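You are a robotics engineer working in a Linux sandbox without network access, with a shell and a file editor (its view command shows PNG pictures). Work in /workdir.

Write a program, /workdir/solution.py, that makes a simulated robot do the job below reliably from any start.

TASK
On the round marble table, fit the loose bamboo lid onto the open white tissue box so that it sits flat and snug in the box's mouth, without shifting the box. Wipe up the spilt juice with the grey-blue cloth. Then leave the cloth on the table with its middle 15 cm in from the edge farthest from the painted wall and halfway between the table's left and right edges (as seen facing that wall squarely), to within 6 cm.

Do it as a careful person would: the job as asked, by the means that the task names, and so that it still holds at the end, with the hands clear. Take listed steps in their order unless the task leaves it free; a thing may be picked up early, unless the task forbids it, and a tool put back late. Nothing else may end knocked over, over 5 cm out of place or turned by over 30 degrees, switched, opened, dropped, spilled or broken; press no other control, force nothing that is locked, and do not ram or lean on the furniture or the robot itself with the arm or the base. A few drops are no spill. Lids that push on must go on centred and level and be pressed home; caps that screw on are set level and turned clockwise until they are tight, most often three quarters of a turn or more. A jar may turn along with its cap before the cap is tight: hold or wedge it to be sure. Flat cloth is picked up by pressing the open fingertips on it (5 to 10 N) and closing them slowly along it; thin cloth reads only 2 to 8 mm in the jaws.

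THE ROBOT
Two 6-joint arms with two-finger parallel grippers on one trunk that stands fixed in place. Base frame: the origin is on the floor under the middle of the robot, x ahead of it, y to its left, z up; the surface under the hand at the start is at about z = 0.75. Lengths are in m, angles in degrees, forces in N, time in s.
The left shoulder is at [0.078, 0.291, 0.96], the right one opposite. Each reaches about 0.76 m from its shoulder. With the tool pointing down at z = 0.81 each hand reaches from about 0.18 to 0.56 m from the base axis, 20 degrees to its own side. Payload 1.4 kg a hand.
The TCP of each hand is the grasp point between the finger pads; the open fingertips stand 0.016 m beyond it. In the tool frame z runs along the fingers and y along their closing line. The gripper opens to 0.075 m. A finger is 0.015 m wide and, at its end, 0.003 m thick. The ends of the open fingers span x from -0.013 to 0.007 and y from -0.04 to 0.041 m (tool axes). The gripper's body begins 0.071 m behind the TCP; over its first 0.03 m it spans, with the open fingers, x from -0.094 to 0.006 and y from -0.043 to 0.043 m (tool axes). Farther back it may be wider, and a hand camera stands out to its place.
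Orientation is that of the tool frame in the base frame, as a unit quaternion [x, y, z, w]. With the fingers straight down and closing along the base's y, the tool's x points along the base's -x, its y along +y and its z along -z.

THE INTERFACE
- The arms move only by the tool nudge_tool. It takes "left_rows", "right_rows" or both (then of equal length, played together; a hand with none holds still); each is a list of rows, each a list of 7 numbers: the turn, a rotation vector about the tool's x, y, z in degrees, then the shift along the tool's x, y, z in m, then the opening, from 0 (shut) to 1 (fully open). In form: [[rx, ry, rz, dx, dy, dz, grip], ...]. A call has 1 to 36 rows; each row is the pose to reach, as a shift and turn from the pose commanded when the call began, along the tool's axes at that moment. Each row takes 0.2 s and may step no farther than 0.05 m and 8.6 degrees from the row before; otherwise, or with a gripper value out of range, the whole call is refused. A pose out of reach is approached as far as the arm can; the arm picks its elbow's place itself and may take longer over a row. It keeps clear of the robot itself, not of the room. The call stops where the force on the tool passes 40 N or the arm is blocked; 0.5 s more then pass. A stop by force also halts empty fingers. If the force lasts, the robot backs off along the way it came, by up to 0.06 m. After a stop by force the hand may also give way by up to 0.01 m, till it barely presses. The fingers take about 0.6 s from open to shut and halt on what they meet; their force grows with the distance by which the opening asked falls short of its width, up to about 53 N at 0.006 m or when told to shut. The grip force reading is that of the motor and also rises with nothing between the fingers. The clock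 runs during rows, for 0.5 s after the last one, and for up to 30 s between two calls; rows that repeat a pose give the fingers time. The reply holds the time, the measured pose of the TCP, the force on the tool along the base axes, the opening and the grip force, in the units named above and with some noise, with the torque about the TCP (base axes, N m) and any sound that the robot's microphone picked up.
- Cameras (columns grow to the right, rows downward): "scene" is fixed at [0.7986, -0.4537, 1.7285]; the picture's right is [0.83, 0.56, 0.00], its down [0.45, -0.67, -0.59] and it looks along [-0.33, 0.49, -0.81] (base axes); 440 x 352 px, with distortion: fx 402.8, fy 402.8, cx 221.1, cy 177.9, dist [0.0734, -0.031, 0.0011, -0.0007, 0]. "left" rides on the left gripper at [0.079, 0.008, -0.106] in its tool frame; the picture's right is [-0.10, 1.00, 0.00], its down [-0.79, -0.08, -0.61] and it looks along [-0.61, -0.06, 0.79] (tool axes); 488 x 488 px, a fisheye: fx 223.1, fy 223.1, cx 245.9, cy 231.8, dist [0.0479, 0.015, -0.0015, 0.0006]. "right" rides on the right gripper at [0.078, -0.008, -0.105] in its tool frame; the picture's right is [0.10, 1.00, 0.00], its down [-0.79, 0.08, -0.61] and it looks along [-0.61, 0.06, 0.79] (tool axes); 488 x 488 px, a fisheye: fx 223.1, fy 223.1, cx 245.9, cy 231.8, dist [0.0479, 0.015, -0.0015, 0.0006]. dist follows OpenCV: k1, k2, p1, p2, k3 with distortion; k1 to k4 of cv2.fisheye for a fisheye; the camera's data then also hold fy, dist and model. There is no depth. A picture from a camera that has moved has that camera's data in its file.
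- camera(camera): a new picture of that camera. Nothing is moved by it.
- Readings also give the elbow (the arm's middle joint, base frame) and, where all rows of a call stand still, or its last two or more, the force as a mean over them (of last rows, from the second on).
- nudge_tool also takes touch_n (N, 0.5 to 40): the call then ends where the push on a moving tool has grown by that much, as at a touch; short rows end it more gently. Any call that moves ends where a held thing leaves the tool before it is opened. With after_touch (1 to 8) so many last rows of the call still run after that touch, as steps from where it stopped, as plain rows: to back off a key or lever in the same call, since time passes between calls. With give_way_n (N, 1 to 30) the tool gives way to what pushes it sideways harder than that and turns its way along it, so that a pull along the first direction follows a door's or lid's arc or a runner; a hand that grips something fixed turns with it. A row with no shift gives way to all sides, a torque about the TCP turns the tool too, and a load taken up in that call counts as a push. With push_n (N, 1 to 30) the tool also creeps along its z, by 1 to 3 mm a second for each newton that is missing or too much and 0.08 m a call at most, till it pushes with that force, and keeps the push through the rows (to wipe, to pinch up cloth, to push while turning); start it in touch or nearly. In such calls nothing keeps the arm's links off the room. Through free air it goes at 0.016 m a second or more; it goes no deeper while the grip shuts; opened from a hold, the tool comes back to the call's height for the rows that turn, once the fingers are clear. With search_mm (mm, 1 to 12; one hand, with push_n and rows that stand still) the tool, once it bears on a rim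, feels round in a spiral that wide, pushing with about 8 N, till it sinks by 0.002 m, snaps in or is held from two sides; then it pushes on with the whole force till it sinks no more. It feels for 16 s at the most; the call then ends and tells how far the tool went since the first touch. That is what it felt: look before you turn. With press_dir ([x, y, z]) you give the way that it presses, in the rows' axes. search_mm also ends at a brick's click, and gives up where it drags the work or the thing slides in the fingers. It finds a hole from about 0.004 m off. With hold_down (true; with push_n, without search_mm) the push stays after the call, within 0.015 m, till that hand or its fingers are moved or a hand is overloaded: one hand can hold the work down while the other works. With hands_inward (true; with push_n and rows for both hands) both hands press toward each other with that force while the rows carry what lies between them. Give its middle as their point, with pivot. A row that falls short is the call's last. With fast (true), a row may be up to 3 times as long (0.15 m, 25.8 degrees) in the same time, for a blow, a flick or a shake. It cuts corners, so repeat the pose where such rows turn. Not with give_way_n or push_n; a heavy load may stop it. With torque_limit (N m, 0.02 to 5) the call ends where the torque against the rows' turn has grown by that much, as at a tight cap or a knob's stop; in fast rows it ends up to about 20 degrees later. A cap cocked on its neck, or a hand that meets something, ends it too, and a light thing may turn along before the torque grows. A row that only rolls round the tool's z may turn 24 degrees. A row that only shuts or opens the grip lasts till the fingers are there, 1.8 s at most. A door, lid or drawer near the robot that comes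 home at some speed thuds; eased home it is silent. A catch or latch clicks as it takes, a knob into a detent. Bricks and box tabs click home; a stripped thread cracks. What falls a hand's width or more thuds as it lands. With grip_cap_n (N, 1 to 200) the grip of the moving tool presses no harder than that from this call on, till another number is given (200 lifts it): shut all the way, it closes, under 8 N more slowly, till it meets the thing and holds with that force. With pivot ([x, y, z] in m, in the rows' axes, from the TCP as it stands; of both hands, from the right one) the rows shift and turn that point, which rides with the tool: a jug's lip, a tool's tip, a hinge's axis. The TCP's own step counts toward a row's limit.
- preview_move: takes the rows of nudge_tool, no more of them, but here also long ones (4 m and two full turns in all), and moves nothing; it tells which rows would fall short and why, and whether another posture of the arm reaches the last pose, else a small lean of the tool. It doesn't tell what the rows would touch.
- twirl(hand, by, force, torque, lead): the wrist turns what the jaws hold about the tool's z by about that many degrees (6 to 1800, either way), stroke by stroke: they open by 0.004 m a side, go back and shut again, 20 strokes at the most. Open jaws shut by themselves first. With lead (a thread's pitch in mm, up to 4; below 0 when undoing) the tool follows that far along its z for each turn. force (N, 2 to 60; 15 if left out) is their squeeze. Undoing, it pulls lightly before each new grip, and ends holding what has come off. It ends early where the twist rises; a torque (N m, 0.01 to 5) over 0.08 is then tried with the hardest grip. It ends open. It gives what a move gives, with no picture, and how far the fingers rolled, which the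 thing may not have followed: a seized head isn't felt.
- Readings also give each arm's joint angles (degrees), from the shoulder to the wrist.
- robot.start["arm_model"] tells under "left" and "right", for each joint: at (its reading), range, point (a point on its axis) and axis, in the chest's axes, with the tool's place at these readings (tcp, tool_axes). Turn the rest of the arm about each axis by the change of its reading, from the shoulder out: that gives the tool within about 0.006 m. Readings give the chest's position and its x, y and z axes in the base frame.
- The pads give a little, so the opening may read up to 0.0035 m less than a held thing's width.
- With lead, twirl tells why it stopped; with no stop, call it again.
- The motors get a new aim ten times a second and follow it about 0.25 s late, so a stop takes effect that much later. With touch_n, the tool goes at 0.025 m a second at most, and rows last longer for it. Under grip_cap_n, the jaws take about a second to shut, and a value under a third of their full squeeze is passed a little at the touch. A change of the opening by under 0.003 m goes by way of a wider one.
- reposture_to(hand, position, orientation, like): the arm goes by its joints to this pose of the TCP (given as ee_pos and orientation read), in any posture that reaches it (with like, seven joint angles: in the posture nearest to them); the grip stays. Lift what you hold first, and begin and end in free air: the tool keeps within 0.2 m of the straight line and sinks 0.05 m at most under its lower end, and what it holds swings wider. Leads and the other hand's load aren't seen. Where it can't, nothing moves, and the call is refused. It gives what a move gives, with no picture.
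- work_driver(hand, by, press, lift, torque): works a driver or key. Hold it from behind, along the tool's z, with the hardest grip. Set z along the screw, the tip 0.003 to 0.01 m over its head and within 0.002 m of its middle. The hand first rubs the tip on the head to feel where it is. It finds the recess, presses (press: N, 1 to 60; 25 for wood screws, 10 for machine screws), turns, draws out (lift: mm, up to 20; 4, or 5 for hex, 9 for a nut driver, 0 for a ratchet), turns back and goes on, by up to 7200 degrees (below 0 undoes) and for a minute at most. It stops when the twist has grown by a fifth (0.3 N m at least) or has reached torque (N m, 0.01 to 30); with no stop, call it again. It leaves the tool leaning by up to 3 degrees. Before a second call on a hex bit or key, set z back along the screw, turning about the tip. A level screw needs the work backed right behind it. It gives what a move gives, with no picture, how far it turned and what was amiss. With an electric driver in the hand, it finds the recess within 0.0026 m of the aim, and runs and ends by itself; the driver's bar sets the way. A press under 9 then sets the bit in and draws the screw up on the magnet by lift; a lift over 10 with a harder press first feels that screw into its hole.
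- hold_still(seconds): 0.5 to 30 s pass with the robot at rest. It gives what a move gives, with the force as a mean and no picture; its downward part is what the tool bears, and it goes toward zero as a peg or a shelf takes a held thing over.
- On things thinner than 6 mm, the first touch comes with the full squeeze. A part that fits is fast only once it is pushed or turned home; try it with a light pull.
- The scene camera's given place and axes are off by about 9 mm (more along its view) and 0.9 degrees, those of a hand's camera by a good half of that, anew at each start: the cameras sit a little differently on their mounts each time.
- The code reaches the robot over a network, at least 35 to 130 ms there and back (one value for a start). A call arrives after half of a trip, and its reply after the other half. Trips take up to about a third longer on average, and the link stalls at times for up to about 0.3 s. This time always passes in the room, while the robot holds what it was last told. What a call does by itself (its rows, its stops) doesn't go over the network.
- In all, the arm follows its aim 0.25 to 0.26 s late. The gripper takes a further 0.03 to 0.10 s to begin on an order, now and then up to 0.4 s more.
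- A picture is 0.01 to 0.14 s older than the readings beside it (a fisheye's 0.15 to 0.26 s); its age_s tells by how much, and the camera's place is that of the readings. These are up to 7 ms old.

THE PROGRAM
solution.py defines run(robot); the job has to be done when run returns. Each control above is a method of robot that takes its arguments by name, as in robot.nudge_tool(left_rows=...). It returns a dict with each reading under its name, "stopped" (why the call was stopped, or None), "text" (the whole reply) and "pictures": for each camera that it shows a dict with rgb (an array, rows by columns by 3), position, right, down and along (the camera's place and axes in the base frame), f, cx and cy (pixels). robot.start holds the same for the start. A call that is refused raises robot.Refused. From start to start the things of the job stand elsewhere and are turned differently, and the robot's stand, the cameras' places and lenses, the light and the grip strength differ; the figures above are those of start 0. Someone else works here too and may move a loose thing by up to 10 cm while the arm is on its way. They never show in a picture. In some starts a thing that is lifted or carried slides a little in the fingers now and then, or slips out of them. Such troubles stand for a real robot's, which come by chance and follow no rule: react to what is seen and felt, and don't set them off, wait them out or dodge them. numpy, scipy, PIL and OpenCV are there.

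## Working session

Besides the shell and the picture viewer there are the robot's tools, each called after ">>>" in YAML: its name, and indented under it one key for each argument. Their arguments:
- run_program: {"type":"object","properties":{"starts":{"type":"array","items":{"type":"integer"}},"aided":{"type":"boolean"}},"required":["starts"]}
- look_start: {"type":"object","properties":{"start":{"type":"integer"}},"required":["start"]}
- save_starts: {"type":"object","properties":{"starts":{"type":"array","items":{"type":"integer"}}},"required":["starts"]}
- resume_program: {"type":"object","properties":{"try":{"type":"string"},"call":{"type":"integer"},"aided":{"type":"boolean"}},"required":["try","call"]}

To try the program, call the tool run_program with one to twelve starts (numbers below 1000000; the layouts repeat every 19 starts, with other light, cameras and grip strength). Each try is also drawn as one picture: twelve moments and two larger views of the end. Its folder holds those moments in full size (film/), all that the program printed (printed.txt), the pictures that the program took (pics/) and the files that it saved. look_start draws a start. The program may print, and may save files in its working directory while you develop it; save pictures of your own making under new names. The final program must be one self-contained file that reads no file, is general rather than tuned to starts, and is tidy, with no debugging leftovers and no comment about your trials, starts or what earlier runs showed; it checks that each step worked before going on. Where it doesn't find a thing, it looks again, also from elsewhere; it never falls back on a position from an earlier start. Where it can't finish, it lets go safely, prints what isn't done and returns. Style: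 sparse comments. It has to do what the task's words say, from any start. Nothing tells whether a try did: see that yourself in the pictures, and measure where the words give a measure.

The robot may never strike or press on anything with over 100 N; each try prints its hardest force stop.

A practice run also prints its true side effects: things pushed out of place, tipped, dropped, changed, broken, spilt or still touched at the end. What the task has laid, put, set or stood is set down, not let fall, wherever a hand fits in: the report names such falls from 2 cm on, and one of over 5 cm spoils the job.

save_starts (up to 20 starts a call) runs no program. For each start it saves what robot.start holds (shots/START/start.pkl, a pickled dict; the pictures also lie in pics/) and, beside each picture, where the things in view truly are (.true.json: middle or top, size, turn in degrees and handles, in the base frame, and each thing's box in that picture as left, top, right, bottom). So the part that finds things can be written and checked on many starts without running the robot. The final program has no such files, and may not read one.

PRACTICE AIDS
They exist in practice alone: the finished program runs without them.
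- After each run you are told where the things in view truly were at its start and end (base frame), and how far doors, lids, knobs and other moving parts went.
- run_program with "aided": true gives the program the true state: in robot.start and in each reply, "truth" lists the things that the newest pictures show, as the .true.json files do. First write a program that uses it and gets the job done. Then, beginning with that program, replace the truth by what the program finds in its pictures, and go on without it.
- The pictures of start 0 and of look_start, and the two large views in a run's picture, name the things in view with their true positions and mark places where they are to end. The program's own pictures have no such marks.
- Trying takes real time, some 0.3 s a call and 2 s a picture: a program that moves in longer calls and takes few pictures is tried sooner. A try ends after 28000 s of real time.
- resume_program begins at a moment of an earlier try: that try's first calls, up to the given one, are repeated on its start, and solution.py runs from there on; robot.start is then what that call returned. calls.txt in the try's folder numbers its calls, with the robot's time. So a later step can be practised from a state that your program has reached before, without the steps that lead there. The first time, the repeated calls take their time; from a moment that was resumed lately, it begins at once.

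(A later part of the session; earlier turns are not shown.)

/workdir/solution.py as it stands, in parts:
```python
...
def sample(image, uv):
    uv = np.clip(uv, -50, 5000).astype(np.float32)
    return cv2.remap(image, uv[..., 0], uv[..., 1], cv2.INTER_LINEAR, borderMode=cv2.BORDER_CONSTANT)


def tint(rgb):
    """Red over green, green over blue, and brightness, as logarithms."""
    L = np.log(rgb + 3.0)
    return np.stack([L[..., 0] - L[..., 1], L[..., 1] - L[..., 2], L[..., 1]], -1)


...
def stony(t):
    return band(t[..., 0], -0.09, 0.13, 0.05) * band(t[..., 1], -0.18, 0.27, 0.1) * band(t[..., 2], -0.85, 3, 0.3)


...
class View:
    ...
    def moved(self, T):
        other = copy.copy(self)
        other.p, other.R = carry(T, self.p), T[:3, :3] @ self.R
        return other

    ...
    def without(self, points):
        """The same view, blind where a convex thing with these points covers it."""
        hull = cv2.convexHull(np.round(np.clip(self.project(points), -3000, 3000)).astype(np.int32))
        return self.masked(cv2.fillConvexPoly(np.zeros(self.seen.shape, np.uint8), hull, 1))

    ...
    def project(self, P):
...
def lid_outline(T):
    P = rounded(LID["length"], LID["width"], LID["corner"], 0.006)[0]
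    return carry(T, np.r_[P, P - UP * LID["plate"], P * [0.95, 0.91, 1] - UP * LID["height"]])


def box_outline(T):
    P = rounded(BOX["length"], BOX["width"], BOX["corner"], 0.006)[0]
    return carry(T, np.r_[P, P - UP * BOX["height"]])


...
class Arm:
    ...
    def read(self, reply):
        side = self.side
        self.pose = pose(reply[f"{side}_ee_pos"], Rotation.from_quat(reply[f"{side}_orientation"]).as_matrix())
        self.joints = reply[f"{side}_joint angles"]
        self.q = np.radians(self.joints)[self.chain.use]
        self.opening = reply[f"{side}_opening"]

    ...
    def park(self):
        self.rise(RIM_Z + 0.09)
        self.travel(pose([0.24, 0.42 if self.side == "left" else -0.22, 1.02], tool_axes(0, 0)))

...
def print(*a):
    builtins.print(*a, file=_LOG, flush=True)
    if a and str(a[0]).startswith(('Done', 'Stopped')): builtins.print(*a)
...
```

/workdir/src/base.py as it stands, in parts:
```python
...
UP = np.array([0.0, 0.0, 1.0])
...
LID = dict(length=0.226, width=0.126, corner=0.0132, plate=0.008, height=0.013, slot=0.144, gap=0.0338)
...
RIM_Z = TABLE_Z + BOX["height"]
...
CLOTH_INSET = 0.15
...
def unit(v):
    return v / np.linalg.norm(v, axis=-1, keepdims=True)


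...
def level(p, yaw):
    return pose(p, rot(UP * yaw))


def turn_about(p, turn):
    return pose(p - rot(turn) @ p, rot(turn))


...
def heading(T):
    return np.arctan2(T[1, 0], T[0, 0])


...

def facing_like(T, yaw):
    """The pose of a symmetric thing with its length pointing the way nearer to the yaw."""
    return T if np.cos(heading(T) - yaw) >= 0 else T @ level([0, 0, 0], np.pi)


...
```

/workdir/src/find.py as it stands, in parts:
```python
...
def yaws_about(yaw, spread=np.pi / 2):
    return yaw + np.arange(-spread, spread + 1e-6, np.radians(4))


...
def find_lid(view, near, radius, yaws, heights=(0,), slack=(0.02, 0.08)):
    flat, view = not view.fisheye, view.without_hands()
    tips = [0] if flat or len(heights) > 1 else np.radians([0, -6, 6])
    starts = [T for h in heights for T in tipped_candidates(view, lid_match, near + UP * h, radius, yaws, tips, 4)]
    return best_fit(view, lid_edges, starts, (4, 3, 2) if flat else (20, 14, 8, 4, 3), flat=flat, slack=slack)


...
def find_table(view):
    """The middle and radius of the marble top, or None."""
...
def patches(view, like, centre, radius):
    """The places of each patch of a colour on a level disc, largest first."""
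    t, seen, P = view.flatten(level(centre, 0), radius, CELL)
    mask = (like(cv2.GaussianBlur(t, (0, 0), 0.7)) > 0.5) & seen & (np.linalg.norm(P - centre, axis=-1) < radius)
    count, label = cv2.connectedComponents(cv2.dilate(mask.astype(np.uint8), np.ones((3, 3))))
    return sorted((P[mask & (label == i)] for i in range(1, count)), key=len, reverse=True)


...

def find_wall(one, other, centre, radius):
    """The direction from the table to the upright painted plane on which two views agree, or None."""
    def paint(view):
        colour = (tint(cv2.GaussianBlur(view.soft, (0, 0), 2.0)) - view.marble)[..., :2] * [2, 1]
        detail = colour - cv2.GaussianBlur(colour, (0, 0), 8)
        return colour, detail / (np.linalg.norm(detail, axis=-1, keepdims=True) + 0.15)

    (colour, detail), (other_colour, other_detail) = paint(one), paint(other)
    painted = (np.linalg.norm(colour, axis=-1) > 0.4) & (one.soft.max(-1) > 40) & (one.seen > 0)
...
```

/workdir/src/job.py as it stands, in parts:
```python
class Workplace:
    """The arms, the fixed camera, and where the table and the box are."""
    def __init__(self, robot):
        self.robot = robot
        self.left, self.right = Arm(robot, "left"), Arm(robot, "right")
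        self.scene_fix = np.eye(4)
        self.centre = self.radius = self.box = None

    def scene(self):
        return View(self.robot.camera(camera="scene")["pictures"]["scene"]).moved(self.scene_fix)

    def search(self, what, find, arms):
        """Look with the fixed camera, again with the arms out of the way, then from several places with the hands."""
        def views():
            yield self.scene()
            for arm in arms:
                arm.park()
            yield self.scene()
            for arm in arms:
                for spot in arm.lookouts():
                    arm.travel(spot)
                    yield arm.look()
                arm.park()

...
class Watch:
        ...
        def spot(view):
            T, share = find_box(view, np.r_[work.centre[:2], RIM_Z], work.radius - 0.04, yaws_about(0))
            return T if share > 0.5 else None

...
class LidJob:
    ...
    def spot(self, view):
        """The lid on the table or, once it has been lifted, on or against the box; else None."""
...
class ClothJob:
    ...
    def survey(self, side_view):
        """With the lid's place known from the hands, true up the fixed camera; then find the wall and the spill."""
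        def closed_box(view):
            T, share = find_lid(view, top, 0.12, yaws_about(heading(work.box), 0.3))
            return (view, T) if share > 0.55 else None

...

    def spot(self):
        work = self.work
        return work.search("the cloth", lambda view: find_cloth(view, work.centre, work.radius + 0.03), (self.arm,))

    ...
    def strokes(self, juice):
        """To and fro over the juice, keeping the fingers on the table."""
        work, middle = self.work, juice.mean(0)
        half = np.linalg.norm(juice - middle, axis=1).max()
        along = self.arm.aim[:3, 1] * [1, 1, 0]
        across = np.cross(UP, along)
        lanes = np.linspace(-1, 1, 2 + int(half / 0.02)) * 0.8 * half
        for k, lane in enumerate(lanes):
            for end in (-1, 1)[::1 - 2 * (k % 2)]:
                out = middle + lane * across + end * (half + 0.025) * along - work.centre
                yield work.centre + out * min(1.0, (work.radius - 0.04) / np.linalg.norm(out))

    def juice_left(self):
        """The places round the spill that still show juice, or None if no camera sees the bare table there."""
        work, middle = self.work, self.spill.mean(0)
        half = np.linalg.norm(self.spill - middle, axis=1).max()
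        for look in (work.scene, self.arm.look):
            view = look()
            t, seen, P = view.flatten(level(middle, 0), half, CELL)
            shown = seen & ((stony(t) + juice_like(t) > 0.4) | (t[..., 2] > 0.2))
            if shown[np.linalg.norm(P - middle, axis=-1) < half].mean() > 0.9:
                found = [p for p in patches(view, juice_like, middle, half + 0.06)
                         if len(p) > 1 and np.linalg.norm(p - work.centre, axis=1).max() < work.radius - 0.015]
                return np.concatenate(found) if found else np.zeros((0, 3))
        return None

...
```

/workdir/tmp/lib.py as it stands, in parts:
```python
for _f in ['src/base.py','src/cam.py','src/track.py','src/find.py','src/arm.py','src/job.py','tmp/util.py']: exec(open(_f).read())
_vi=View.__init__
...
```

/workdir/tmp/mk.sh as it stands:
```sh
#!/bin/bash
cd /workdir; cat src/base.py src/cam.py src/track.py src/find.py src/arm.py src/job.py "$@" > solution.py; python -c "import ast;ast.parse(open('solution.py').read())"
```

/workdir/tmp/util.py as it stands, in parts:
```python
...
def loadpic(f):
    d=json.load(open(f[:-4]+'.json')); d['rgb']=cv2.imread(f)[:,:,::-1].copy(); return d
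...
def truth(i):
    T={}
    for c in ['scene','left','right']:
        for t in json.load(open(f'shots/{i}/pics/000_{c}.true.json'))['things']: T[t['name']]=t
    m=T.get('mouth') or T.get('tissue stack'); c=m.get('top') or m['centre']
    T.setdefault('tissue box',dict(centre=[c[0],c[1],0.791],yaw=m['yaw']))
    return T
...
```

View /workdir/tmp/g.png

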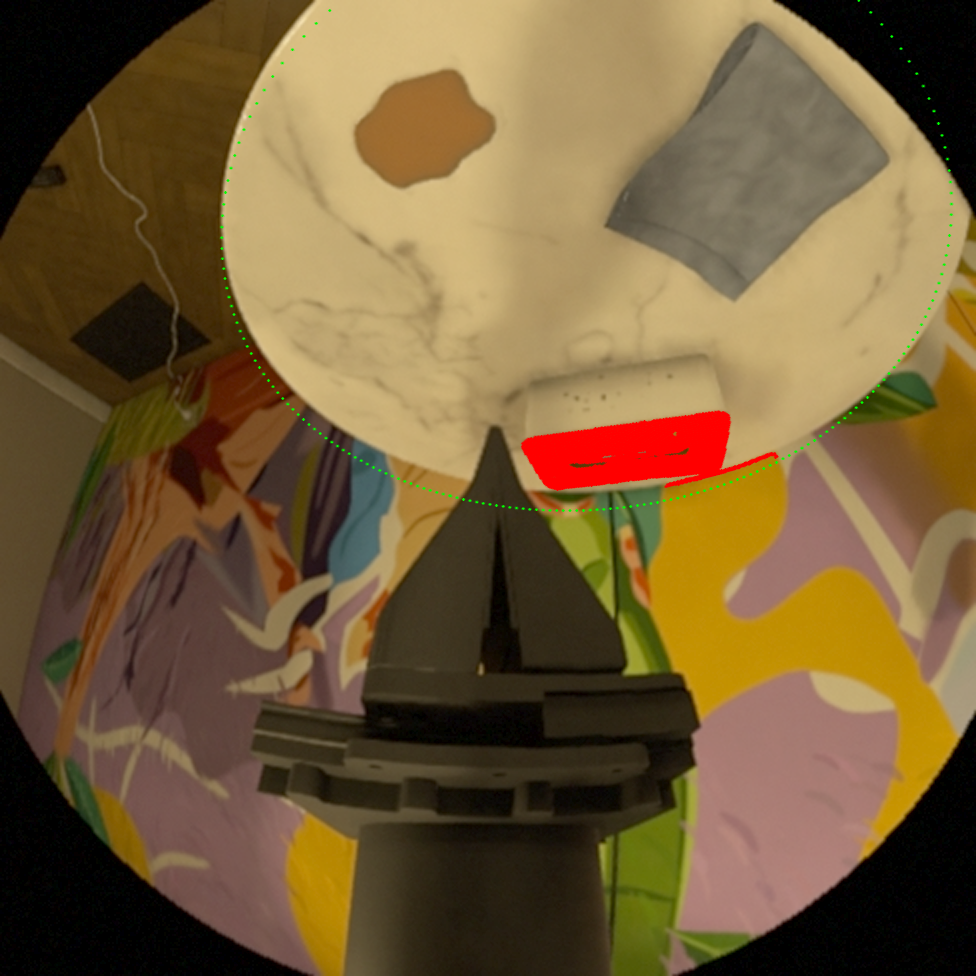

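```bash
cd /workdir; python - <<'EOF'
def sub(f,a,b):
    s=open(f).read(); assert s.count(a)==1,(f,a,s.count(a)); open(f,'w').write(s.replace(a,b))
sub('src/base.py','def facing_like(','''def extent(places):
    return np.linalg.norm(places - places.mean(0), axis=1).max()


def facing_like(''')
sub('src/find.py','def find_wall(','''def find_spill(view, centre, radius):
    """The places of the largest juice-coloured patch that has marble or glare round it, or None."""
    angles = np.linspace(0, 2 * np.pi, 40)[None]
    circle = np.stack([np.cos(angles), np.sin(angles), 0 * angles], -1)
    for places in patches(view, juice_like, centre, radius):
        ring = view.project(places.mean(0) + (extent(places) + 0.012) * circle)
        t = np.maximum(tint(sample(view.soft, ring)) - view.marble, [0, 0, -9])
        if len(places) > 100 and stony(t).mean() > 0.7:
            return places
    return None


def find_wall(''')
J='src/job.py'
sub(J,'''        self.centre = self.radius = self.box = None

    def scene(self):
        return View(self.robot.camera(camera="scene")["pictures"]["scene"]).moved(self.scene_fix)
''','''        self.centre = self.radius = self.box = self.lid_top = None

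    def scene(self):
        return View(self.robot.camera(camera="scene")["pictures"]["scene"]).moved(self.scene_fix)

    def seated_lid(self, view):
        if self.lid_top is None:
            return None
        T, share = find_lid(view, self.lid_top, 0.12, yaws_about(heading(self.box), 0.3))
        return T if share > 0.55 else None

    def hand_view(self, arm):
        """Set right by the seated lid, where that shows."""
        view = arm.look()
        lid = self.seated_lid(view)
        return view if lid is None else view.moved(level(self.lid_top, heading(lid)) @ np.linalg.inv(lid))
''')
sub(J,"                    yield arm.look()\n","                    yield self.hand_view(arm)\n")
s=open(J).read()
old=s[s.index('        def closed_box(view):'):s.index('    def spot(self):\n        work = self.work\n        return work.search("the cloth"')]
sub(J,old,'''        def pointing_error(view):
            lid = work.seated_lid(view)
            if lid is None:
                return None
            return turn_about(view.p, np.cross(unit(lid[:3, 3] - view.p), unit(work.lid_top - view.p)))

        def wall(view):
            lid = work.seated_lid(view)
            return None if lid is None else find_wall(view, side_view.moved(lid), work.centre, work.radius)

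        def spill(view):
            lid = work.seated_lid(view)
            return find_spill(view if lid is None else view.without(box_outline(lid)), work.centre, work.radius - 0.015)

        work = self.work
        arms = work.right, work.left
        work.lid_top = work.box[:3, 3] + UP * LID["plate"]
        self.arm.park()
        work.scene_fix = work.search("the closed box", pointing_error, arms)
        work.find_table()
        self.goal = work.centre - (work.radius - CLOTH_INSET) * work.search("the painted wall", wall, arms)
        self.spill = work.search("the spill", spill, arms)

''')
sub(J,'''        work, middle = self.work, juice.mean(0)
        half = np.linalg.norm(juice - middle, axis=1).max()
''','''        work, middle, half = self.work, juice.mean(0), extent(juice)
''')
sub(J,'''        work, middle = self.work, self.spill.mean(0)
        half = np.linalg.norm(self.spill - middle, axis=1).max()
''','''        work, middle, half = self.work, self.spill.mean(0), extent(self.spill)
''')
EOF
tmp/mk.sh; awk 'length>120{print FILENAME": "FNR": "length}' solution.py
cat > tmp/i.py <<'EOF'
exec(open('tmp/lib.py').read())
class R: pass
def W(n,box):
    r=R(); r.start=pickle.load(open(f'shots/{n}/start.pkl','rb')); w=Workplace(r); w.box=level([*box,RIM_Z],np.radians(-43)); w.lid_top=w.box[:3,3]+UP*.008; return w
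class A:
    def __init__(s,f): s.f=f
    def look(s): return View(loadpic(s.f))
def handpics(d):
    L=open(d+'/log.txt').read().split('\n'); looks=[i for i,l in enumerate(L) if ' look ' in l]
    return [f for i,f in zip(looks,sorted(glob.glob(d+'/pics/*.png'))[3:]) if any('FAULT blind' in x and 'True' in x for x in L[i+1:i+4]) and 'scene' not in f]
for n,box in ((8,(.6275,.0747)),(5,(.6273,.0862)),(9,(.624,.1508)),(12,(.6296,.079)),(7,(.6079,.1157))):
    w=W(n,box); f=handpics(f'runs/025_start{n}')[-1]; c=np.array(truth(n)['round marble table']['top'])
    for v in (A(f).look(),w.hand_view(A(f))):
        t=find_table(v); lid=w.seated_lid(v); s=find_spill(v if lid is None else v.without(box_outline(lid)),c,.385)
        print(n,f[-14:],'table',t and ((t[0]-c)[:2].round(3),round(t[1],3)),'spill',None if s is None else (len(s),(s.mean(0)-c-[-.136,-.25,0]).round(3)))
bad=0
for n in [*range(19),*range(300,360)]:
    t=truth(n%19); v=View(loadpic(f'shots/{n}/pics/000_scene.png')); ce,r=find_table(v)
    L=find_lid(v,np.array(t['bamboo lid']['centre'])+UP*.007,.09,yaws_about(np.radians(t['bamboo lid']['yaw']),.1))[0]
    s=find_spill(v.without(lid_outline(L)),ce,r-.015)
    if s is None or np.linalg.norm(s.mean(0)-ce-[-.136,-.25,0])>.02: print(n,'BAD',s if s is None else s.mean(0)); bad+=1
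print('bad',bad)
EOF
timeout 550 python tmp/i.py
```

```text
8 /082_right.png table None spill (679, array([-0.008, -0.011,  0.   ]))
8 /082_right.png table (array([ 0.   , -0.004]), np.float64(0.402)) spill (682, array([ 0.014, -0.016,  0.   ]))
5 /091_right.png table (array([0.058, 0.034]), np.float64(0.428)) spill (748, array([0.021, 0.008, 0.   ]))
5 /091_right.png table (array([-0.02 , -0.009]), np.float64(0.418)) spill (799, array([-0.009, -0.021,  0.   ]))
9 /069_right.png table (array([ 0.016, -0.009]), np.float64(0.398)) spill (729, array([ 0.01 , -0.014,  0.   ]))
9 /069_right.png table (array([-0.001, -0.003]), np.float64(0.399)) spill (705, array([ 0.017, -0.015,  0.   ]))
12 /063_right.png table (array([-0.036,  0.   ]), np.float64(0.39)) spill (662, array([-0.009,  0.001,  0.   ]))
12 /063_right.png table (array([0.003, 0.005]), np.float64(0.396)) spill (675, array([-0.001,  0.004,  0.   ]))
7 /131_right.png table (array([0.037, 0.015]), np.float64(0.419)) spill None
7 /131_right.png table (array([0.008, 0.008]), np.float64(0.399)) spill None
bad 0
```

```bash
cd /workdir; tmp/mk.sh; cp solution.py tmp/final_a.py; wc -l solution.py; grep -nE "truth|open\(|pickle|json|debug|start [0-9]|TODO" solution.py; grep -n "#" solution.py; sed -n '/^class Workplace/,/^class Watch/p;/^class ClothJob/,$p' solution.py
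```

```text
1251 solution.py
33:# Geometry
140:# Pictures
157:# The colour tests take tints less that of the marble, which cancels the light and the camera's cast.
265:# Fitting the lid and the box to their edges. Their frames lie in the middle of the top and of the rim.
376:# Finding things
587:# The arms
1015:                # The side that stays high rests on the rim, so the mouth lies the other way.
class Workplace:
    """The arms, the fixed camera, and where the table and the box are."""

    def __init__(self, robot):
        self.robot = robot
        self.left, self.right = Arm(robot, "left"), Arm(robot, "right")
        self.scene_fix = np.eye(4)
        self.centre = self.radius = self.box = self.lid_top = None

    def scene(self):
        return View(self.robot.camera(camera="scene")["pictures"]["scene"]).moved(self.scene_fix)

    def seated_lid(self, view):
        if self.lid_top is None:
            return None
        T, share = find_lid(view, self.lid_top, 0.12, yaws_about(heading(self.box), 0.3))
        return T if share > 0.55 else None

    def hand_view(self, arm):
        """Set right by the seated lid, where that shows."""
        view = arm.look()
        lid = self.seated_lid(view)
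        return view if lid is None else view.moved(level(self.lid_top, heading(lid)) @ np.linalg.inv(lid))

    def search(self, what, find, arms):
        """Look with the fixed camera, again with the arms out of the way, then from several places with the hands."""
        def views():
            yield self.scene()
            for arm in arms:
                arm.park()
            yield self.scene()
            for arm in arms:
                for spot in arm.lookouts():
                    arm.travel(spot)
                    yield self.hand_view(arm)
                arm.park()

        for view in views():
            found = find(view)
            if found is not None:
                return found
        raise GiveUp(f"{what} wasn't found")

    def find_table(self):
        self.centre, self.radius = self.search("the table", find_table, (self.right, self.left))


class Watch:
class ClothJob:
    def __init__(self, work):
        self.work, self.arm = work, work.right
        self.goal = self.spill = None

    def survey(self, side_view):
        """With the lid's place known from the hands, true up the fixed camera; then find the wall and the spill."""
        def pointing_error(view):
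            lid = work.seated_lid(view)
            if lid is None:
                return None
            return turn_about(view.p, np.cross(unit(lid[:3, 3] - view.p), unit(work.lid_top - view.p)))

        def wall(view):
            lid = work.seated_lid(view)
            return None if lid is None else find_wall(view, side_view.moved(lid), work.centre, work.radius)

        def spill(view):
            lid = work.seated_lid(view)
            return find_spill(view if lid is None else view.without(box_outline(lid)), work.centre, work.radius - 0.015)

        work = self.work
        arms = work.right, work.left
        work.lid_top = work.box[:3, 3] + UP * LID["plate"]
        self.arm.park()
        work.scene_fix = work.search("the closed box", pointing_error, arms)
        work.find_table()
        self.goal = work.centre - (work.radius - CLOTH_INSET) * work.search("the painted wall", wall, arms)
        self.spill = work.search("the spill", spill, arms)

    def spot(self):
        work = self.work
        return work.search("the cloth", lambda view: find_cloth(view, work.centre, work.radius + 0.03), (self.arm,))

    def axes_for(self, cloth):
        spots = (cloth, self.spill.mean(0), self.goal)
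        for lean, yaw in itertools.product((0.0, 0.25, 0.5), (0.3, -0.2, 0.8, -0.7)):
            poses = [pose([*p[:2], z], tool_axes(yaw, lean)) for p in spots for z in (TABLE_Z + 0.02, TABLE_Z + 0.15)]
            if min(clearance(T, self.work.box) for T in poses) > 0.02 and self.arm.reaches(*poses):
                return tool_axes(yaw, lean)
        raise GiveUp("the cloth can't be reached where it lies")

    def take(self):
        """Pinch the cloth at its middle and raise it a little."""
        arm, cloth = self.arm, None
        for attempt in range(8):
            if cloth is None:
                arm.move(grip=1.0, rest=2)
                arm.park()
                cloth = self.spot()
            R = self.axes_for(cloth)
            arm.rise(TABLE_Z + 0.15)
            for height in (0.15, 0.075):
                arm.travel(pose([*cloth[:2], TABLE_Z + height], R), grip=1.0)
                before, cloth = cloth, find_cloth(arm.look(), cloth, 0.25)
                if cloth is None or np.linalg.norm(cloth - before) > 0.04:
                    break
            else:
                arm.move(pose([*cloth[:2], TABLE_Z + 0.025], R), step=0.012)
                arm.press(0.018 + 0.001 * attempt)
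                for grip in (0.8, 0.6, 0.4, 0.2, 0):
                    arm.move(grip=grip, rest=1 + 2 * (grip == 0))
                arm.move(shifted(arm.aim, UP * 0.035), step=0.01)
                if arm.holds(CLOTH_PINCH):
                    return
                cloth = None
        raise GiveUp("the cloth couldn't be picked up")

    def slide(self, *spots, lift=0.045, step=0.02):
        """Carry the cloth so low that it stays spread; tells whether it is still held."""
        arm = self.arm
        z = arm.aim[2, 3] if lift is None else TABLE_Z + lift
        made = arm.move(at_height(arm.aim, z), *(pose([*p[:2], z], arm.aim[:3, :3]) for p in spots), step=step)
        return made and arm.holds(CLOTH_PINCH)

    def wipe(self):
        """Wipe twice, and again as long as juice shows."""
        arm, juice, rounds, doubts = self.arm, self.spill, 0, 0
        for _ in range(10):
            if not arm.holds(CLOTH_PINCH):
                self.take()
            middle = juice.mean(0)
            if not self.slide(middle, lift=0.06):
                continue
            arm.press(0.018)
            if not self.slide(*self.strokes(juice), middle, lift=None, step=0.015):
                continue
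            if not self.slide(self.aside(doubts), lift=None):
                continue
            rounds += 1
            left_over = self.juice_left()
            if left_over is None or len(left_over):
                doubts += 1
            elif rounds > 1:
                return
            juice = self.spill if left_over is None else np.r_[self.spill, left_over]
        raise GiveUp("the table wasn't seen to be clean")

    def aside(self, choice):
        """One of the places where the cloth is clear of the spill and of the box."""
        middle, R = self.spill.mean(0), self.arm.aim[:3, :3]
        inward = unit(self.work.centre - middle)
        hands = [pose(middle + far * rot(UP * turn) @ inward + UP * 0.02, R)
                 for far in (0.2, 0.15) for turn in (0.7, -0.7, 0.0)]
        free = [T[:3, 3] for T in hands if clearance(T, self.work.box) > 0.07 and self.arm.reaches(T)]
        if not free:
            raise GiveUp("there is no room beside the spill")
        return free[choice % len(free)]

    def strokes(self, juice):
        """To and fro over the juice, keeping the fingers on the table."""
        work, middle, half = self.work, juice.mean(0), extent(juice)
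        along = self.arm.aim[:3, 1] * [1, 1, 0]
        across = np.cross(UP, along)
        lanes = np.linspace(-1, 1, 2 + int(half / 0.02)) * 0.8 * half
        for k, lane in enumerate(lanes):
            for end in (-1, 1)[::1 - 2 * (k % 2)]:
                out = middle + lane * across + end * (half + 0.025) * along - work.centre
                yield work.centre + out * min(1.0, (work.radius - 0.04) / np.linalg.norm(out))

    def juice_left(self):
        """The places round the spill that still show juice, or None if no camera sees the bare table there."""
        work, middle, half = self.work, self.spill.mean(0), extent(self.spill)
        for look in (work.scene, self.arm.look):
            view = look()
            t, seen, P = view.flatten(level(middle, 0), half, CELL)
            shown = seen & ((stony(t) + juice_like(t) > 0.4) | (t[..., 2] > 0.2))
            if shown[np.linalg.norm(P - middle, axis=-1) < half].mean() > 0.9:
                found = [p for p in patches(view, juice_like, middle, half + 0.06)
                         if len(p) > 1 and np.linalg.norm(p - work.centre, axis=1).max() < work.radius - 0.015]
                return np.concatenate(found) if found else np.zeros((0, 3))
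        return None

    def leave(self):
        """Gives how far the cloth ends from its place."""
        offset = np.zeros(3)
        for attempt in range(5):
            if not self.arm.holds(CLOTH_PINCH):
                self.take()
            carried = self.lay_down(self.goal + offset)
            miss = (self.goal - self.spot()) * [1, 1, 0]
            if np.linalg.norm(miss) < (0.03 if attempt < 3 else 0.045):
                return np.linalg.norm(miss)
            if carried:
                offset += 0.5 * miss * min(1.0, 0.05 / np.linalg.norm(miss))
        raise GiveUp("the cloth doesn't lie at its place")

    def lay_down(self, spot):
        """Lay the cloth there, if it is held, and withdraw; tells whether it got there."""
        arm = self.arm
        carried = arm.holds(CLOTH_PINCH) and self.slide(spot)
        if arm.holds(CLOTH_PINCH):
            arm.press(0.011)
        arm.move(grip=1.0, rest=4)
        arm.park()
        return carried


def run(robot):
    work = Workplace(robot)
    lid, cloth = LidJob(work), ClothJob(work)
    to_do = ["fit the lid", "wipe up the juice", "leave the cloth at its place"]
    try:
        work.find_table()
        side_view = lid.do()
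        to_do.pop(0)
        cloth.survey(side_view)
        cloth.wipe()
        to_do.pop(0)
        miss = cloth.leave()
        print(f"Done: the lid is seated, the juice is gone and the cloth lies {100 * miss:.1f} cm from its place.")
    except (GiveUp, robot.Refused) as reason:
        print(f"Stopped, as {reason}. Not done: {'; '.join(to_do)}.")
        lid.let_go()
        cloth.lay_down(cloth.goal)
```

>>> run_program:
  starts: [1007,1008,1009,1010,1011,1012,1013,1014,1015,1016]

```text
start 1007: the program ran to its end; ended at 212 s after 130 calls; force stops 0; side effects: none; picture: runs/026_start1007/film.png
truly, at the start (base frame, m): bamboo lid middle [0.479, 0.371, 0.756], turned 46.0 degrees; mouth top [0.63, 0.148, 0.827], turned -45.0 degrees; microfibre cloth middle [0.338, 0.052, 0.757], its own corners [[0.42, -0.021, 0.772], [0.443, -0.016, 0.753], [0.441, -0.018, 0.757], [0.416, -0.021, 0.757]], 26% lying open; round marble table top [0.568, 0.073, 0.75], turned -45.0 degrees
truly, at the end (base frame, m): bamboo lid middle [0.631, 0.149, 0.834], turned -45.0 degrees; mouth top [0.63, 0.148, 0.827], turned -45.0 degrees; microfibre cloth middle [0.38, -0.105, 0.768], its own corners [[0.478, -0.123, 0.752], [0.486, -0.085, 0.752], [0.485, -0.111, 0.752], [0.461, -0.118, 0.753]], 17% lying open; round marble table top [0.568, 0.073, 0.75], turned -45.0 degrees
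Done: the lid is seated, the juice is gone and the cloth lies 0.5 cm from its place.

start 1008: the program ran to its end; ended at 207 s after 132 calls; force stops 0; side effects: none; picture: runs/026_start1008/film.png
truly, at the start (base frame, m): bamboo lid middle [0.501, 0.359, 0.756], turned 54.0 degrees; mouth top [0.63, 0.148, 0.827], turned -45.0 degrees; microfibre cloth middle [0.338, 0.052, 0.757], its own corners [[0.42, -0.021, 0.772], [0.443, -0.016, 0.753], [0.441, -0.018, 0.757], [0.416, -0.021, 0.757]], 26% lying open; round marble table top [0.568, 0.073, 0.75], turned -45.0 degrees
truly, at the end (base frame, m): bamboo lid middle [0.628, 0.149, 0.834], turned -45.0 degrees; mouth top [0.63, 0.149, 0.827], turned -45.0 degrees; microfibre cloth middle [0.382, -0.118, 0.765], its own corners [[0.487, -0.137, 0.752], [0.497, -0.124, 0.752], [0.492, -0.129, 0.751], [0.469, -0.126, 0.754]], 17% lying open; round marble table top [0.568, 0.073, 0.75], turned -45.0 degrees
Done: the lid is seated, the juice is gone and the cloth lies 1.9 cm from its place.

start 1009: the program ran to its end; ended at 211 s after 143 calls; force stops 0; side effects: none; picture: runs/026_start1009/film.png
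truly, at the start (base frame, m): bamboo lid middle [0.422, 0.291, 0.756], turned 132.0 degrees; mouth top [0.595, 0.113, 0.827], turned -45.0 degrees; microfibre cloth middle [0.303, 0.016, 0.757], its own corners [[0.385, -0.056, 0.772], [0.407, -0.051, 0.753], [0.406, -0.053, 0.757], [0.381, -0.056, 0.757]], 26% lying open; round marble table top [0.533, 0.038, 0.75], turned -45.0 degrees; tissue middle [0.592, 0.111, 0.818], its own corners [[0.497, 0.147, 0.818], [0.629, 0.016, 0.818], [0.629, 0.016, 0.819], [0.497, 0.147, 0.819]], 55% lying open
truly, at the end (base frame, m): bamboo lid middle [0.595, 0.112, 0.834], turned 135.0 degrees; mouth top [0.595, 0.113, 0.827], turned -45.0 degrees; microfibre cloth middle [0.368, -0.141, 0.764], its own corners [[0.402, -0.102, 0.751], [0.415, -0.072, 0.752], [0.415, -0.08, 0.751], [0.4, -0.101, 0.753]], 18% lying open; round marble table top [0.533, 0.038, 0.75], turned -45.0 degrees
Done: the lid is seated, the juice is gone and the cloth lies 2.2 cm from its place.

start 1010: the program ran to its end; ended at 163 s after 99 calls; force stops 0; side effects: none; picture: runs/026_start1010/film.png
truly, at the start (base frame, m): bamboo lid middle [0.409, 0.209, 0.756], turned 35.0 degrees; mouth top [0.595, 0.043, 0.827], turned -45.0 degrees; microfibre cloth middle [0.303, -0.054, 0.757], its own corners [[0.385, -0.127, 0.772], [0.407, -0.122, 0.753], [0.406, -0.123, 0.757], [0.381, -0.126, 0.757]], 26% lying open; round marble table top [0.533, -0.033, 0.75], turned -45.0 degrees; tissue middle [0.592, 0.04, 0.818], its own corners [[0.497, 0.076, 0.818], [0.629, -0.055, 0.818], [0.629, -0.055, 0.819], [0.497, 0.076, 0.819]], 55% lying open; tissue stack middle [0.595, 0.043, 0.786], turned -45.0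 degrees; tissue box middle [0.595, 0.043, 0.791], turned -45.0 degrees
truly, at the end (base frame, m): bamboo lid middle [0.595, 0.043, 0.834], turned -45.0 degrees; mouth top [0.595, 0.043, 0.827], turned -45.0 degrees; microfibre cloth middle [0.353, -0.19, 0.765], its own corners [[0.43, -0.167, 0.751], [0.441, -0.148, 0.753], [0.441, -0.155, 0.751], [0.419, -0.162, 0.753]], 15% lying open; round marble table top [0.533, -0.033, 0.75], turned -45.0 degrees
Done: the lid is seated, the juice is gone and the cloth lies 2.1 cm from its place.

start 1011: the program ran to its end; ended at 176 s after 101 calls; force stops 0; side effects: none; picture: runs/026_start1011/film.png
truly, at the start (base frame, m): bamboo lid middle [0.354, 0.174, 0.756], turned -44.0 degrees; mouth top [0.595, 0.042, 0.827], turned -45.0 degrees; microfibre cloth middle [0.303, -0.054, 0.757], its own corners [[0.385, -0.127, 0.772], [0.407, -0.122, 0.753], [0.406, -0.124, 0.757], [0.381, -0.127, 0.757]], 26% lying open; round marble table top [0.533, -0.033, 0.75], turned -45.0 degrees; tissue middle [0.592, 0.04, 0.818], its own corners [[0.497, 0.076, 0.818], [0.629, -0.055, 0.818], [0.629, -0.055, 0.819], [0.497, 0.076, 0.819]], 55% lying open; tissue stack middle [0.595, 0.042, 0.786], turned -45.0 degrees; tissue box middle [0.595, 0.042, 0.791], turned -45.0 degrees
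truly, at the end (base frame, m): bamboo lid middle [0.594, 0.043, 0.834], turned -44.0 degrees; mouth top [0.595, 0.042, 0.827], turned -45.0 degrees; microfibre cloth middle [0.356, -0.186, 0.765], its own corners [[0.4, -0.126, 0.752], [0.394, -0.087, 0.753], [0.411, -0.107, 0.751], [0.394, -0.128, 0.753]], 17% lying open; round marble table top [0.533, -0.033, 0.75], turned -45.0 degrees
Done: the lid is seated, the juice is gone and the cloth lies 3.0 cm from its place.

start 1012: the program ran to its end; ended at 236 s after 151 calls; force stops 0; side effects: none; picture: runs/026_start1012/film.png
truly, at the start (base frame, m): bamboo lid middle [0.464, 0.3, 0.756], turned 44.0 degrees; mouth top [0.63, 0.078, 0.827], turned -45.0 degrees; microfibre cloth middle [0.338, -0.019, 0.757], its own corners [[0.42, -0.092, 0.772], [0.443, -0.087, 0.753], [0.441, -0.088, 0.757], [0.416, -0.091, 0.757]], 26% lying open; round marble table top [0.568, 0.002, 0.75], turned -45.0 degrees
truly, at the end (base frame, m): bamboo lid middle [0.632, 0.077, 0.834], turned -45.0 degrees; mouth top [0.63, 0.078, 0.827], turned -45.0 degrees; microfibre cloth middle [0.395, -0.174, 0.769], its own corners [[0.451, -0.139, 0.76], [0.443, -0.096, 0.751], [0.448, -0.104, 0.751], [0.436, -0.128, 0.752]], 16% lying open; round marble table top [0.568, 0.002, 0.75], turned -45.0 degrees
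Done: the lid is seated, the juice is gone and the cloth lies 0.6 cm from its place.

start 1013: the program ran to its end; ended at 174 s after 102 calls; force stops 0; side effects: none; picture: runs/026_start1013/film.png
truly, at the start (base frame, m): bamboo lid middle [0.513, 0.217, 0.756], turned -142.0 degrees; mouth top [0.665, 0.043, 0.827], turned -45.0 degrees; microfibre cloth middle [0.373, -0.054, 0.757], its own corners [[0.456, -0.127, 0.772], [0.478, -0.122, 0.753], [0.477, -0.123, 0.757], [0.451, -0.126, 0.757]], 26% lying open; round marble table top [0.603, -0.033, 0.75], turned -45.0 degrees
truly, at the end (base frame, m): bamboo lid middle [0.665, 0.043, 0.834], turned 135.0 degrees; mouth top [0.665, 0.043, 0.827], turned -45.0 degrees; microfibre cloth middle [0.418, -0.197, 0.766], its own corners [[0.456, -0.156, 0.751], [0.481, -0.128, 0.751], [0.476, -0.134, 0.751], [0.458, -0.154, 0.753]], 17% lying open; round marble table top [0.603, -0.033, 0.75], turned -45.0 degrees
Done: the lid is seated, the juice is gone and the cloth lies 1.1 cm from its place.

start 1014: the program ran to its end; ended at 202 s after 124 calls; force stops 0; side effects: none; picture: runs/026_start1014/film.png
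truly, at the start (base frame, m): bamboo lid middle [0.479, 0.31, 0.756], turned 42.0 degrees; mouth top [0.595, 0.113, 0.827], turned -45.0 degrees; microfibre cloth middle [0.303, 0.016, 0.757], its own corners [[0.385, -0.057, 0.772], [0.407, -0.052, 0.753], [0.406, -0.053, 0.757], [0.381, -0.056, 0.757]], 26% lying open; round marble table top [0.533, 0.038, 0.75], turned -45.0 degrees
truly, at the end (base frame, m): bamboo lid middle [0.595, 0.112, 0.834], turned -45.0 degrees; mouth top [0.595, 0.113, 0.827], turned -45.0 degrees; microfibre cloth middle [0.346, -0.107, 0.765], its own corners [[0.381, -0.069, 0.751], [0.399, -0.039, 0.752], [0.399, -0.045, 0.751], [0.378, -0.063, 0.752]], 17% lying open; round marble table top [0.533, 0.038, 0.75], turned -45.0 degrees
Done: the lid is seated, the juice is gone and the cloth lies 3.0 cm from its place.

start 1015: the program ran to its end; ended at 178 s after 104 calls; force stops 0; side effects: none; picture: runs/026_start1015/film.png
truly, at the start (base frame, m): bamboo lid middle [0.435, 0.236, 0.756], turned -49.0 degrees; mouth top [0.63, 0.078, 0.827], turned -45.0 degrees; microfibre cloth middle [0.338, -0.019, 0.757], its own corners [[0.42, -0.092, 0.772], [0.443, -0.087, 0.753], [0.441, -0.088, 0.757], [0.416, -0.091, 0.757]], 26% lying open; round marble table top [0.568, 0.003, 0.75], turned -45.0 degrees
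truly, at the end (base frame, m): bamboo lid middle [0.63, 0.078, 0.834], turned -45.0 degrees; mouth top [0.63, 0.078, 0.827], turned -45.0 degrees; microfibre cloth middle [0.396, -0.147, 0.766], its own corners [[0.454, -0.124, 0.751], [0.464, -0.094, 0.751], [0.466, -0.102, 0.751], [0.447, -0.12, 0.752]], 17% lying open; round marble table top [0.568, 0.003, 0.75], turned -45.0 degrees
Done: the lid is seated, the juice is gone and the cloth lies 2.8 cm from its place.

start 1016: the program ran to its end; ended at 200 s after 125 calls; force stops 0; side effects: none; picture: runs/026_start1016/film.png
truly, at the start (base frame, m): bamboo lid middle [0.436, 0.321, 0.756], turned 122.0 degrees; mouth top [0.63, 0.148, 0.827], turned -45.0 degrees; microfibre cloth middle [0.338, 0.052, 0.757], its own corners [[0.42, -0.021, 0.772], [0.443, -0.016, 0.753], [0.441, -0.018, 0.757], [0.416, -0.021, 0.757]], 26% lying open; round marble table top [0.568, 0.073, 0.75], turned -45.0 degrees
truly, at the end (base frame, m): bamboo lid middle [0.631, 0.147, 0.834], turned 135.0 degrees; mouth top [0.63, 0.148, 0.827], turned -45.0 degrees; microfibre cloth middle [0.371, -0.091, 0.766], its own corners [[0.445, -0.068, 0.751], [0.451, -0.038, 0.751], [0.449, -0.047, 0.751], [0.436, -0.063, 0.753]], 17% lying open; round marble table top [0.568, 0.073, 0.75], turned -45.0 degrees
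Done: the lid is seated, the juice is gone and the cloth lies 1.9 cm from its place.
```

```bash
cd /workdir; ls runs | tail -30; ls runs/026_start1007; cmp solution.py tmp/final_a.py && echo same
```

```text
019_start17
020_start17
021_start10
021_start12
021_start13
021_start17
021_start3
021_start4
021_start5
021_start7
021_start8
021_start9
025_start12
025_start17
025_start3
025_start5
025_start6
025_start7
025_start8
025_start9
026_start1007
026_start1008
026_start1009
026_start1010
026_start1011
026_start1012
026_start1013
026_start1014
026_start1015
026_start1016
calls.txt
film
film.png
pics
printed.txt
solution.py
same
```

```bash
cd /workdir; for s in 1007 1008 1009 1010 1011 1012 1013 1014 1015 1016; do echo == $s; cat runs/026_start$s/printed.txt | cut -c1-300; wc -l runs/026_start$s/calls.txt; ls runs/026_start$s/pics/*.png | wc -l; done; ls runs/026_start1007/film; head -20 runs/026_start1007/calls.txt | cut -c1-220
```

```text
== 1007
Done: the lid is seated, the juice is gone and the cloth lies 0.5 cm from its place.
130 runs/026_start1007/calls.txt
37
== 1008
Done: the lid is seated, the juice is gone and the cloth lies 1.9 cm from its place.
132 runs/026_start1008/calls.txt
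39
== 1009
Done: the lid is seated, the juice is gone and the cloth lies 2.2 cm from its place.
143 runs/026_start1009/calls.txt
42
== 1010
Done: the lid is seated, the juice is gone and the cloth lies 2.1 cm from its place.
99 runs/026_start1010/calls.txt
32
== 1011
Done: the lid is seated, the juice is gone and the cloth lies 3.0 cm from its place.
101 runs/026_start1011/calls.txt
34
== 1012
Done: the lid is seated, the juice is gone and the cloth lies 0.6 cm from its place.
151 runs/026_start1012/calls.txt
43
== 1013
Done: the lid is seated, the juice is gone and the cloth lies 1.1 cm from its place.
102 runs/026_start1013/calls.txt
33
== 1014
Done: the lid is seated, the juice is gone and the cloth lies 3.0 cm from its place.
124 runs/026_start1014/calls.txt
40
== 1015
Done: the lid is seated, the juice is gone and the cloth lies 2.8 cm from its place.
104 runs/026_start1015/calls.txt
34
== 1016
Done: the lid is seated, the juice is gone and the cloth lies 1.9 cm from its place.
125 runs/026_start1016/calls.txt
40
00_0s.png
01_11s.png
02_27s.png
03_51s.png
04_69s.png
05_81s.png
06_93s.png
07_125s.png
08_142s.png
09_171s.png
10_188s.png
11_212s.png
1 0.1 s camera
2 0.3 s camera
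3 5.9 s nudge_tool
4 7.4 s nudge_tool
5 7.5 s camera
6 11.0 s nudge_tool
7 12.4 s nudge_tool
8 12.6 s camera
9 14.3 s camera
10 14.4 s camera
11 18.4 s nudge_tool
12 18.5 s camera
13 21.8 s nudge_tool
14 22.0 s camera
15 23.7 s nudge_tool
16 24.7 s nudge_tool
17 25.8 s nudge_tool
18 27.0 s nudge_tool
19 28.1 s nudge_tool
20 28.2 s camera
```

View /workdir/runs/026_start1007/film.png

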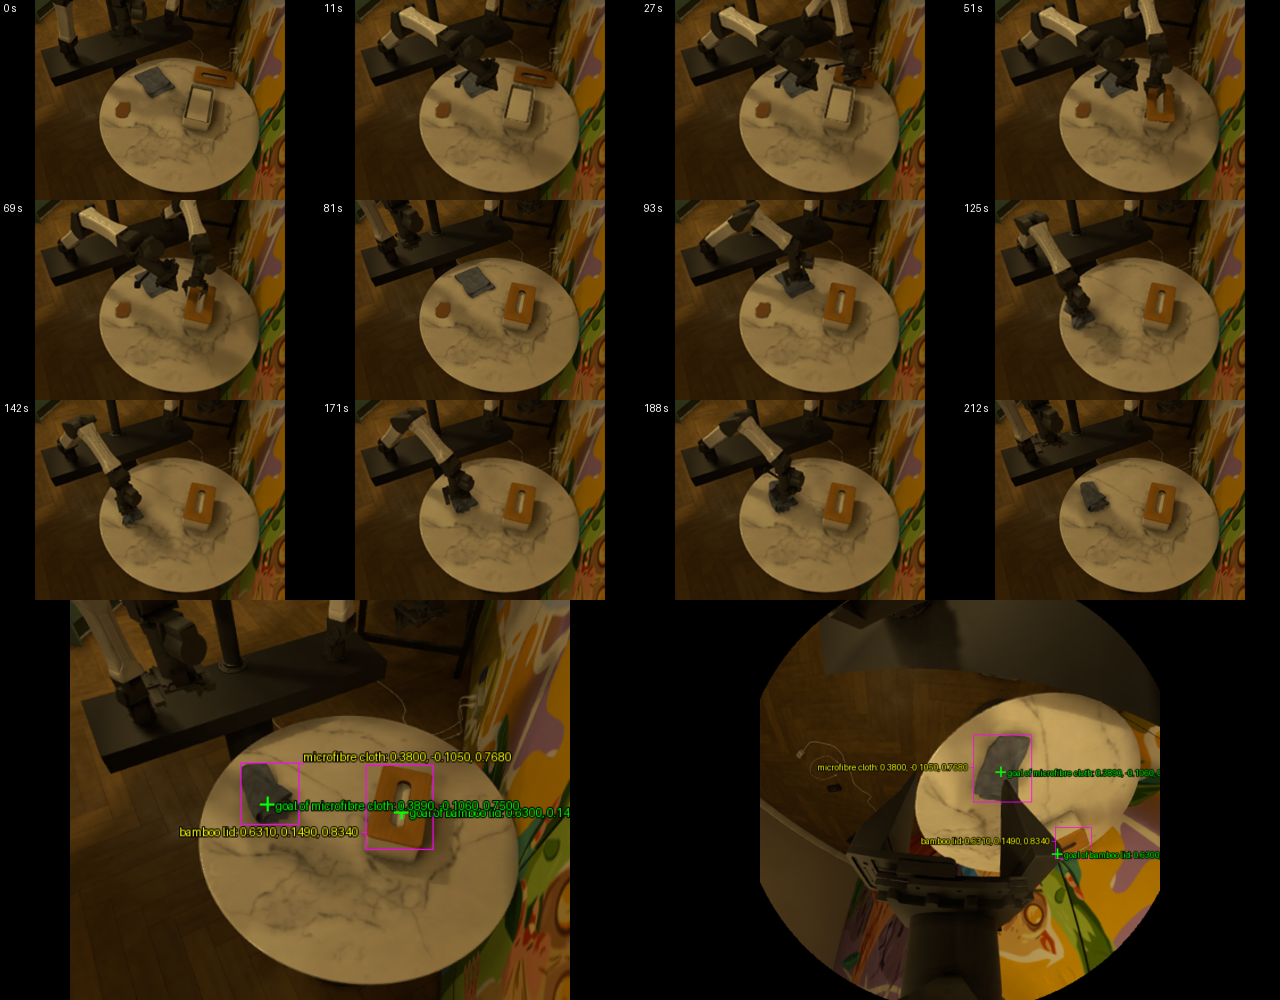

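```bash
cd /workdir; cat > tmp/mont.py <<'EOF'
import sys, glob, cv2, numpy as np
run=sys.argv[1]; out=sys.argv[2]; starts=sys.argv[3:]
rows=[]
for s in starts:
    d=f'runs/{run}_start{s}'
    f=sorted(glob.glob(d+'/film/*.png'))
    ims=[cv2.imread(f[0]),cv2.imread(f[-1])]
    r=[]
    g=None
    for im in ims:
        im=cv2.resize(im,(660,528),interpolation=cv2.INTER_CUBIC)[110:528]
        if g is None: g=230/np.percentile(im.reshape(-1,3),98,axis=0)
        im=np.clip(im*g,0,255).astype(np.uint8)
        cv2.putText(im,s,(5,25),0,0.8,(255,255,255),2)
        r.append(im)
    rows.append(np.hstack(r))
cv2.imwrite(out,np.vstack(rows))
EOF
python tmp/mont.py 026 tmp/m026a.png 1007 1008 1009 1010; python tmp/mont.py 026 tmp/m026b.png 1011 1012 1013; python tmp/mont.py 026 tmp/m026c.png 1014 1015 1016; python -c "
import cv2;print(cv2.imread('/workdir/runs/026_start1007/film/00_0s.png').shape)"; ls runs/026_start1012/pics | grep png | tr '\n' ' '
```

```text
(400, 640, 3)
000_left.png 000_right.png 000_scene.png 001_scene.png 002_scene.png 006_right.png 012_right.png 013_right.png 014_scene.png 017_left.png 019_left.png 025_left.png 027_left.png 030_left.png 032_right.png 036_right.png 040_right.png 043_right.png 047_right.png 053_right.png 057_right.png 061_right.png 067_right.png 070_right.png 074_right.png 078_right.png 081_right.png 085_right.png 090_right.png 092_scene.png 093_scene.png 094_scene.png 095_scene.png 098_scene.png 100_right.png 102_right.png 128_scene.png 140_scene.png 149_scene.png 152_scene.png 154_right.png 156_right.png 178_scene.png 
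```

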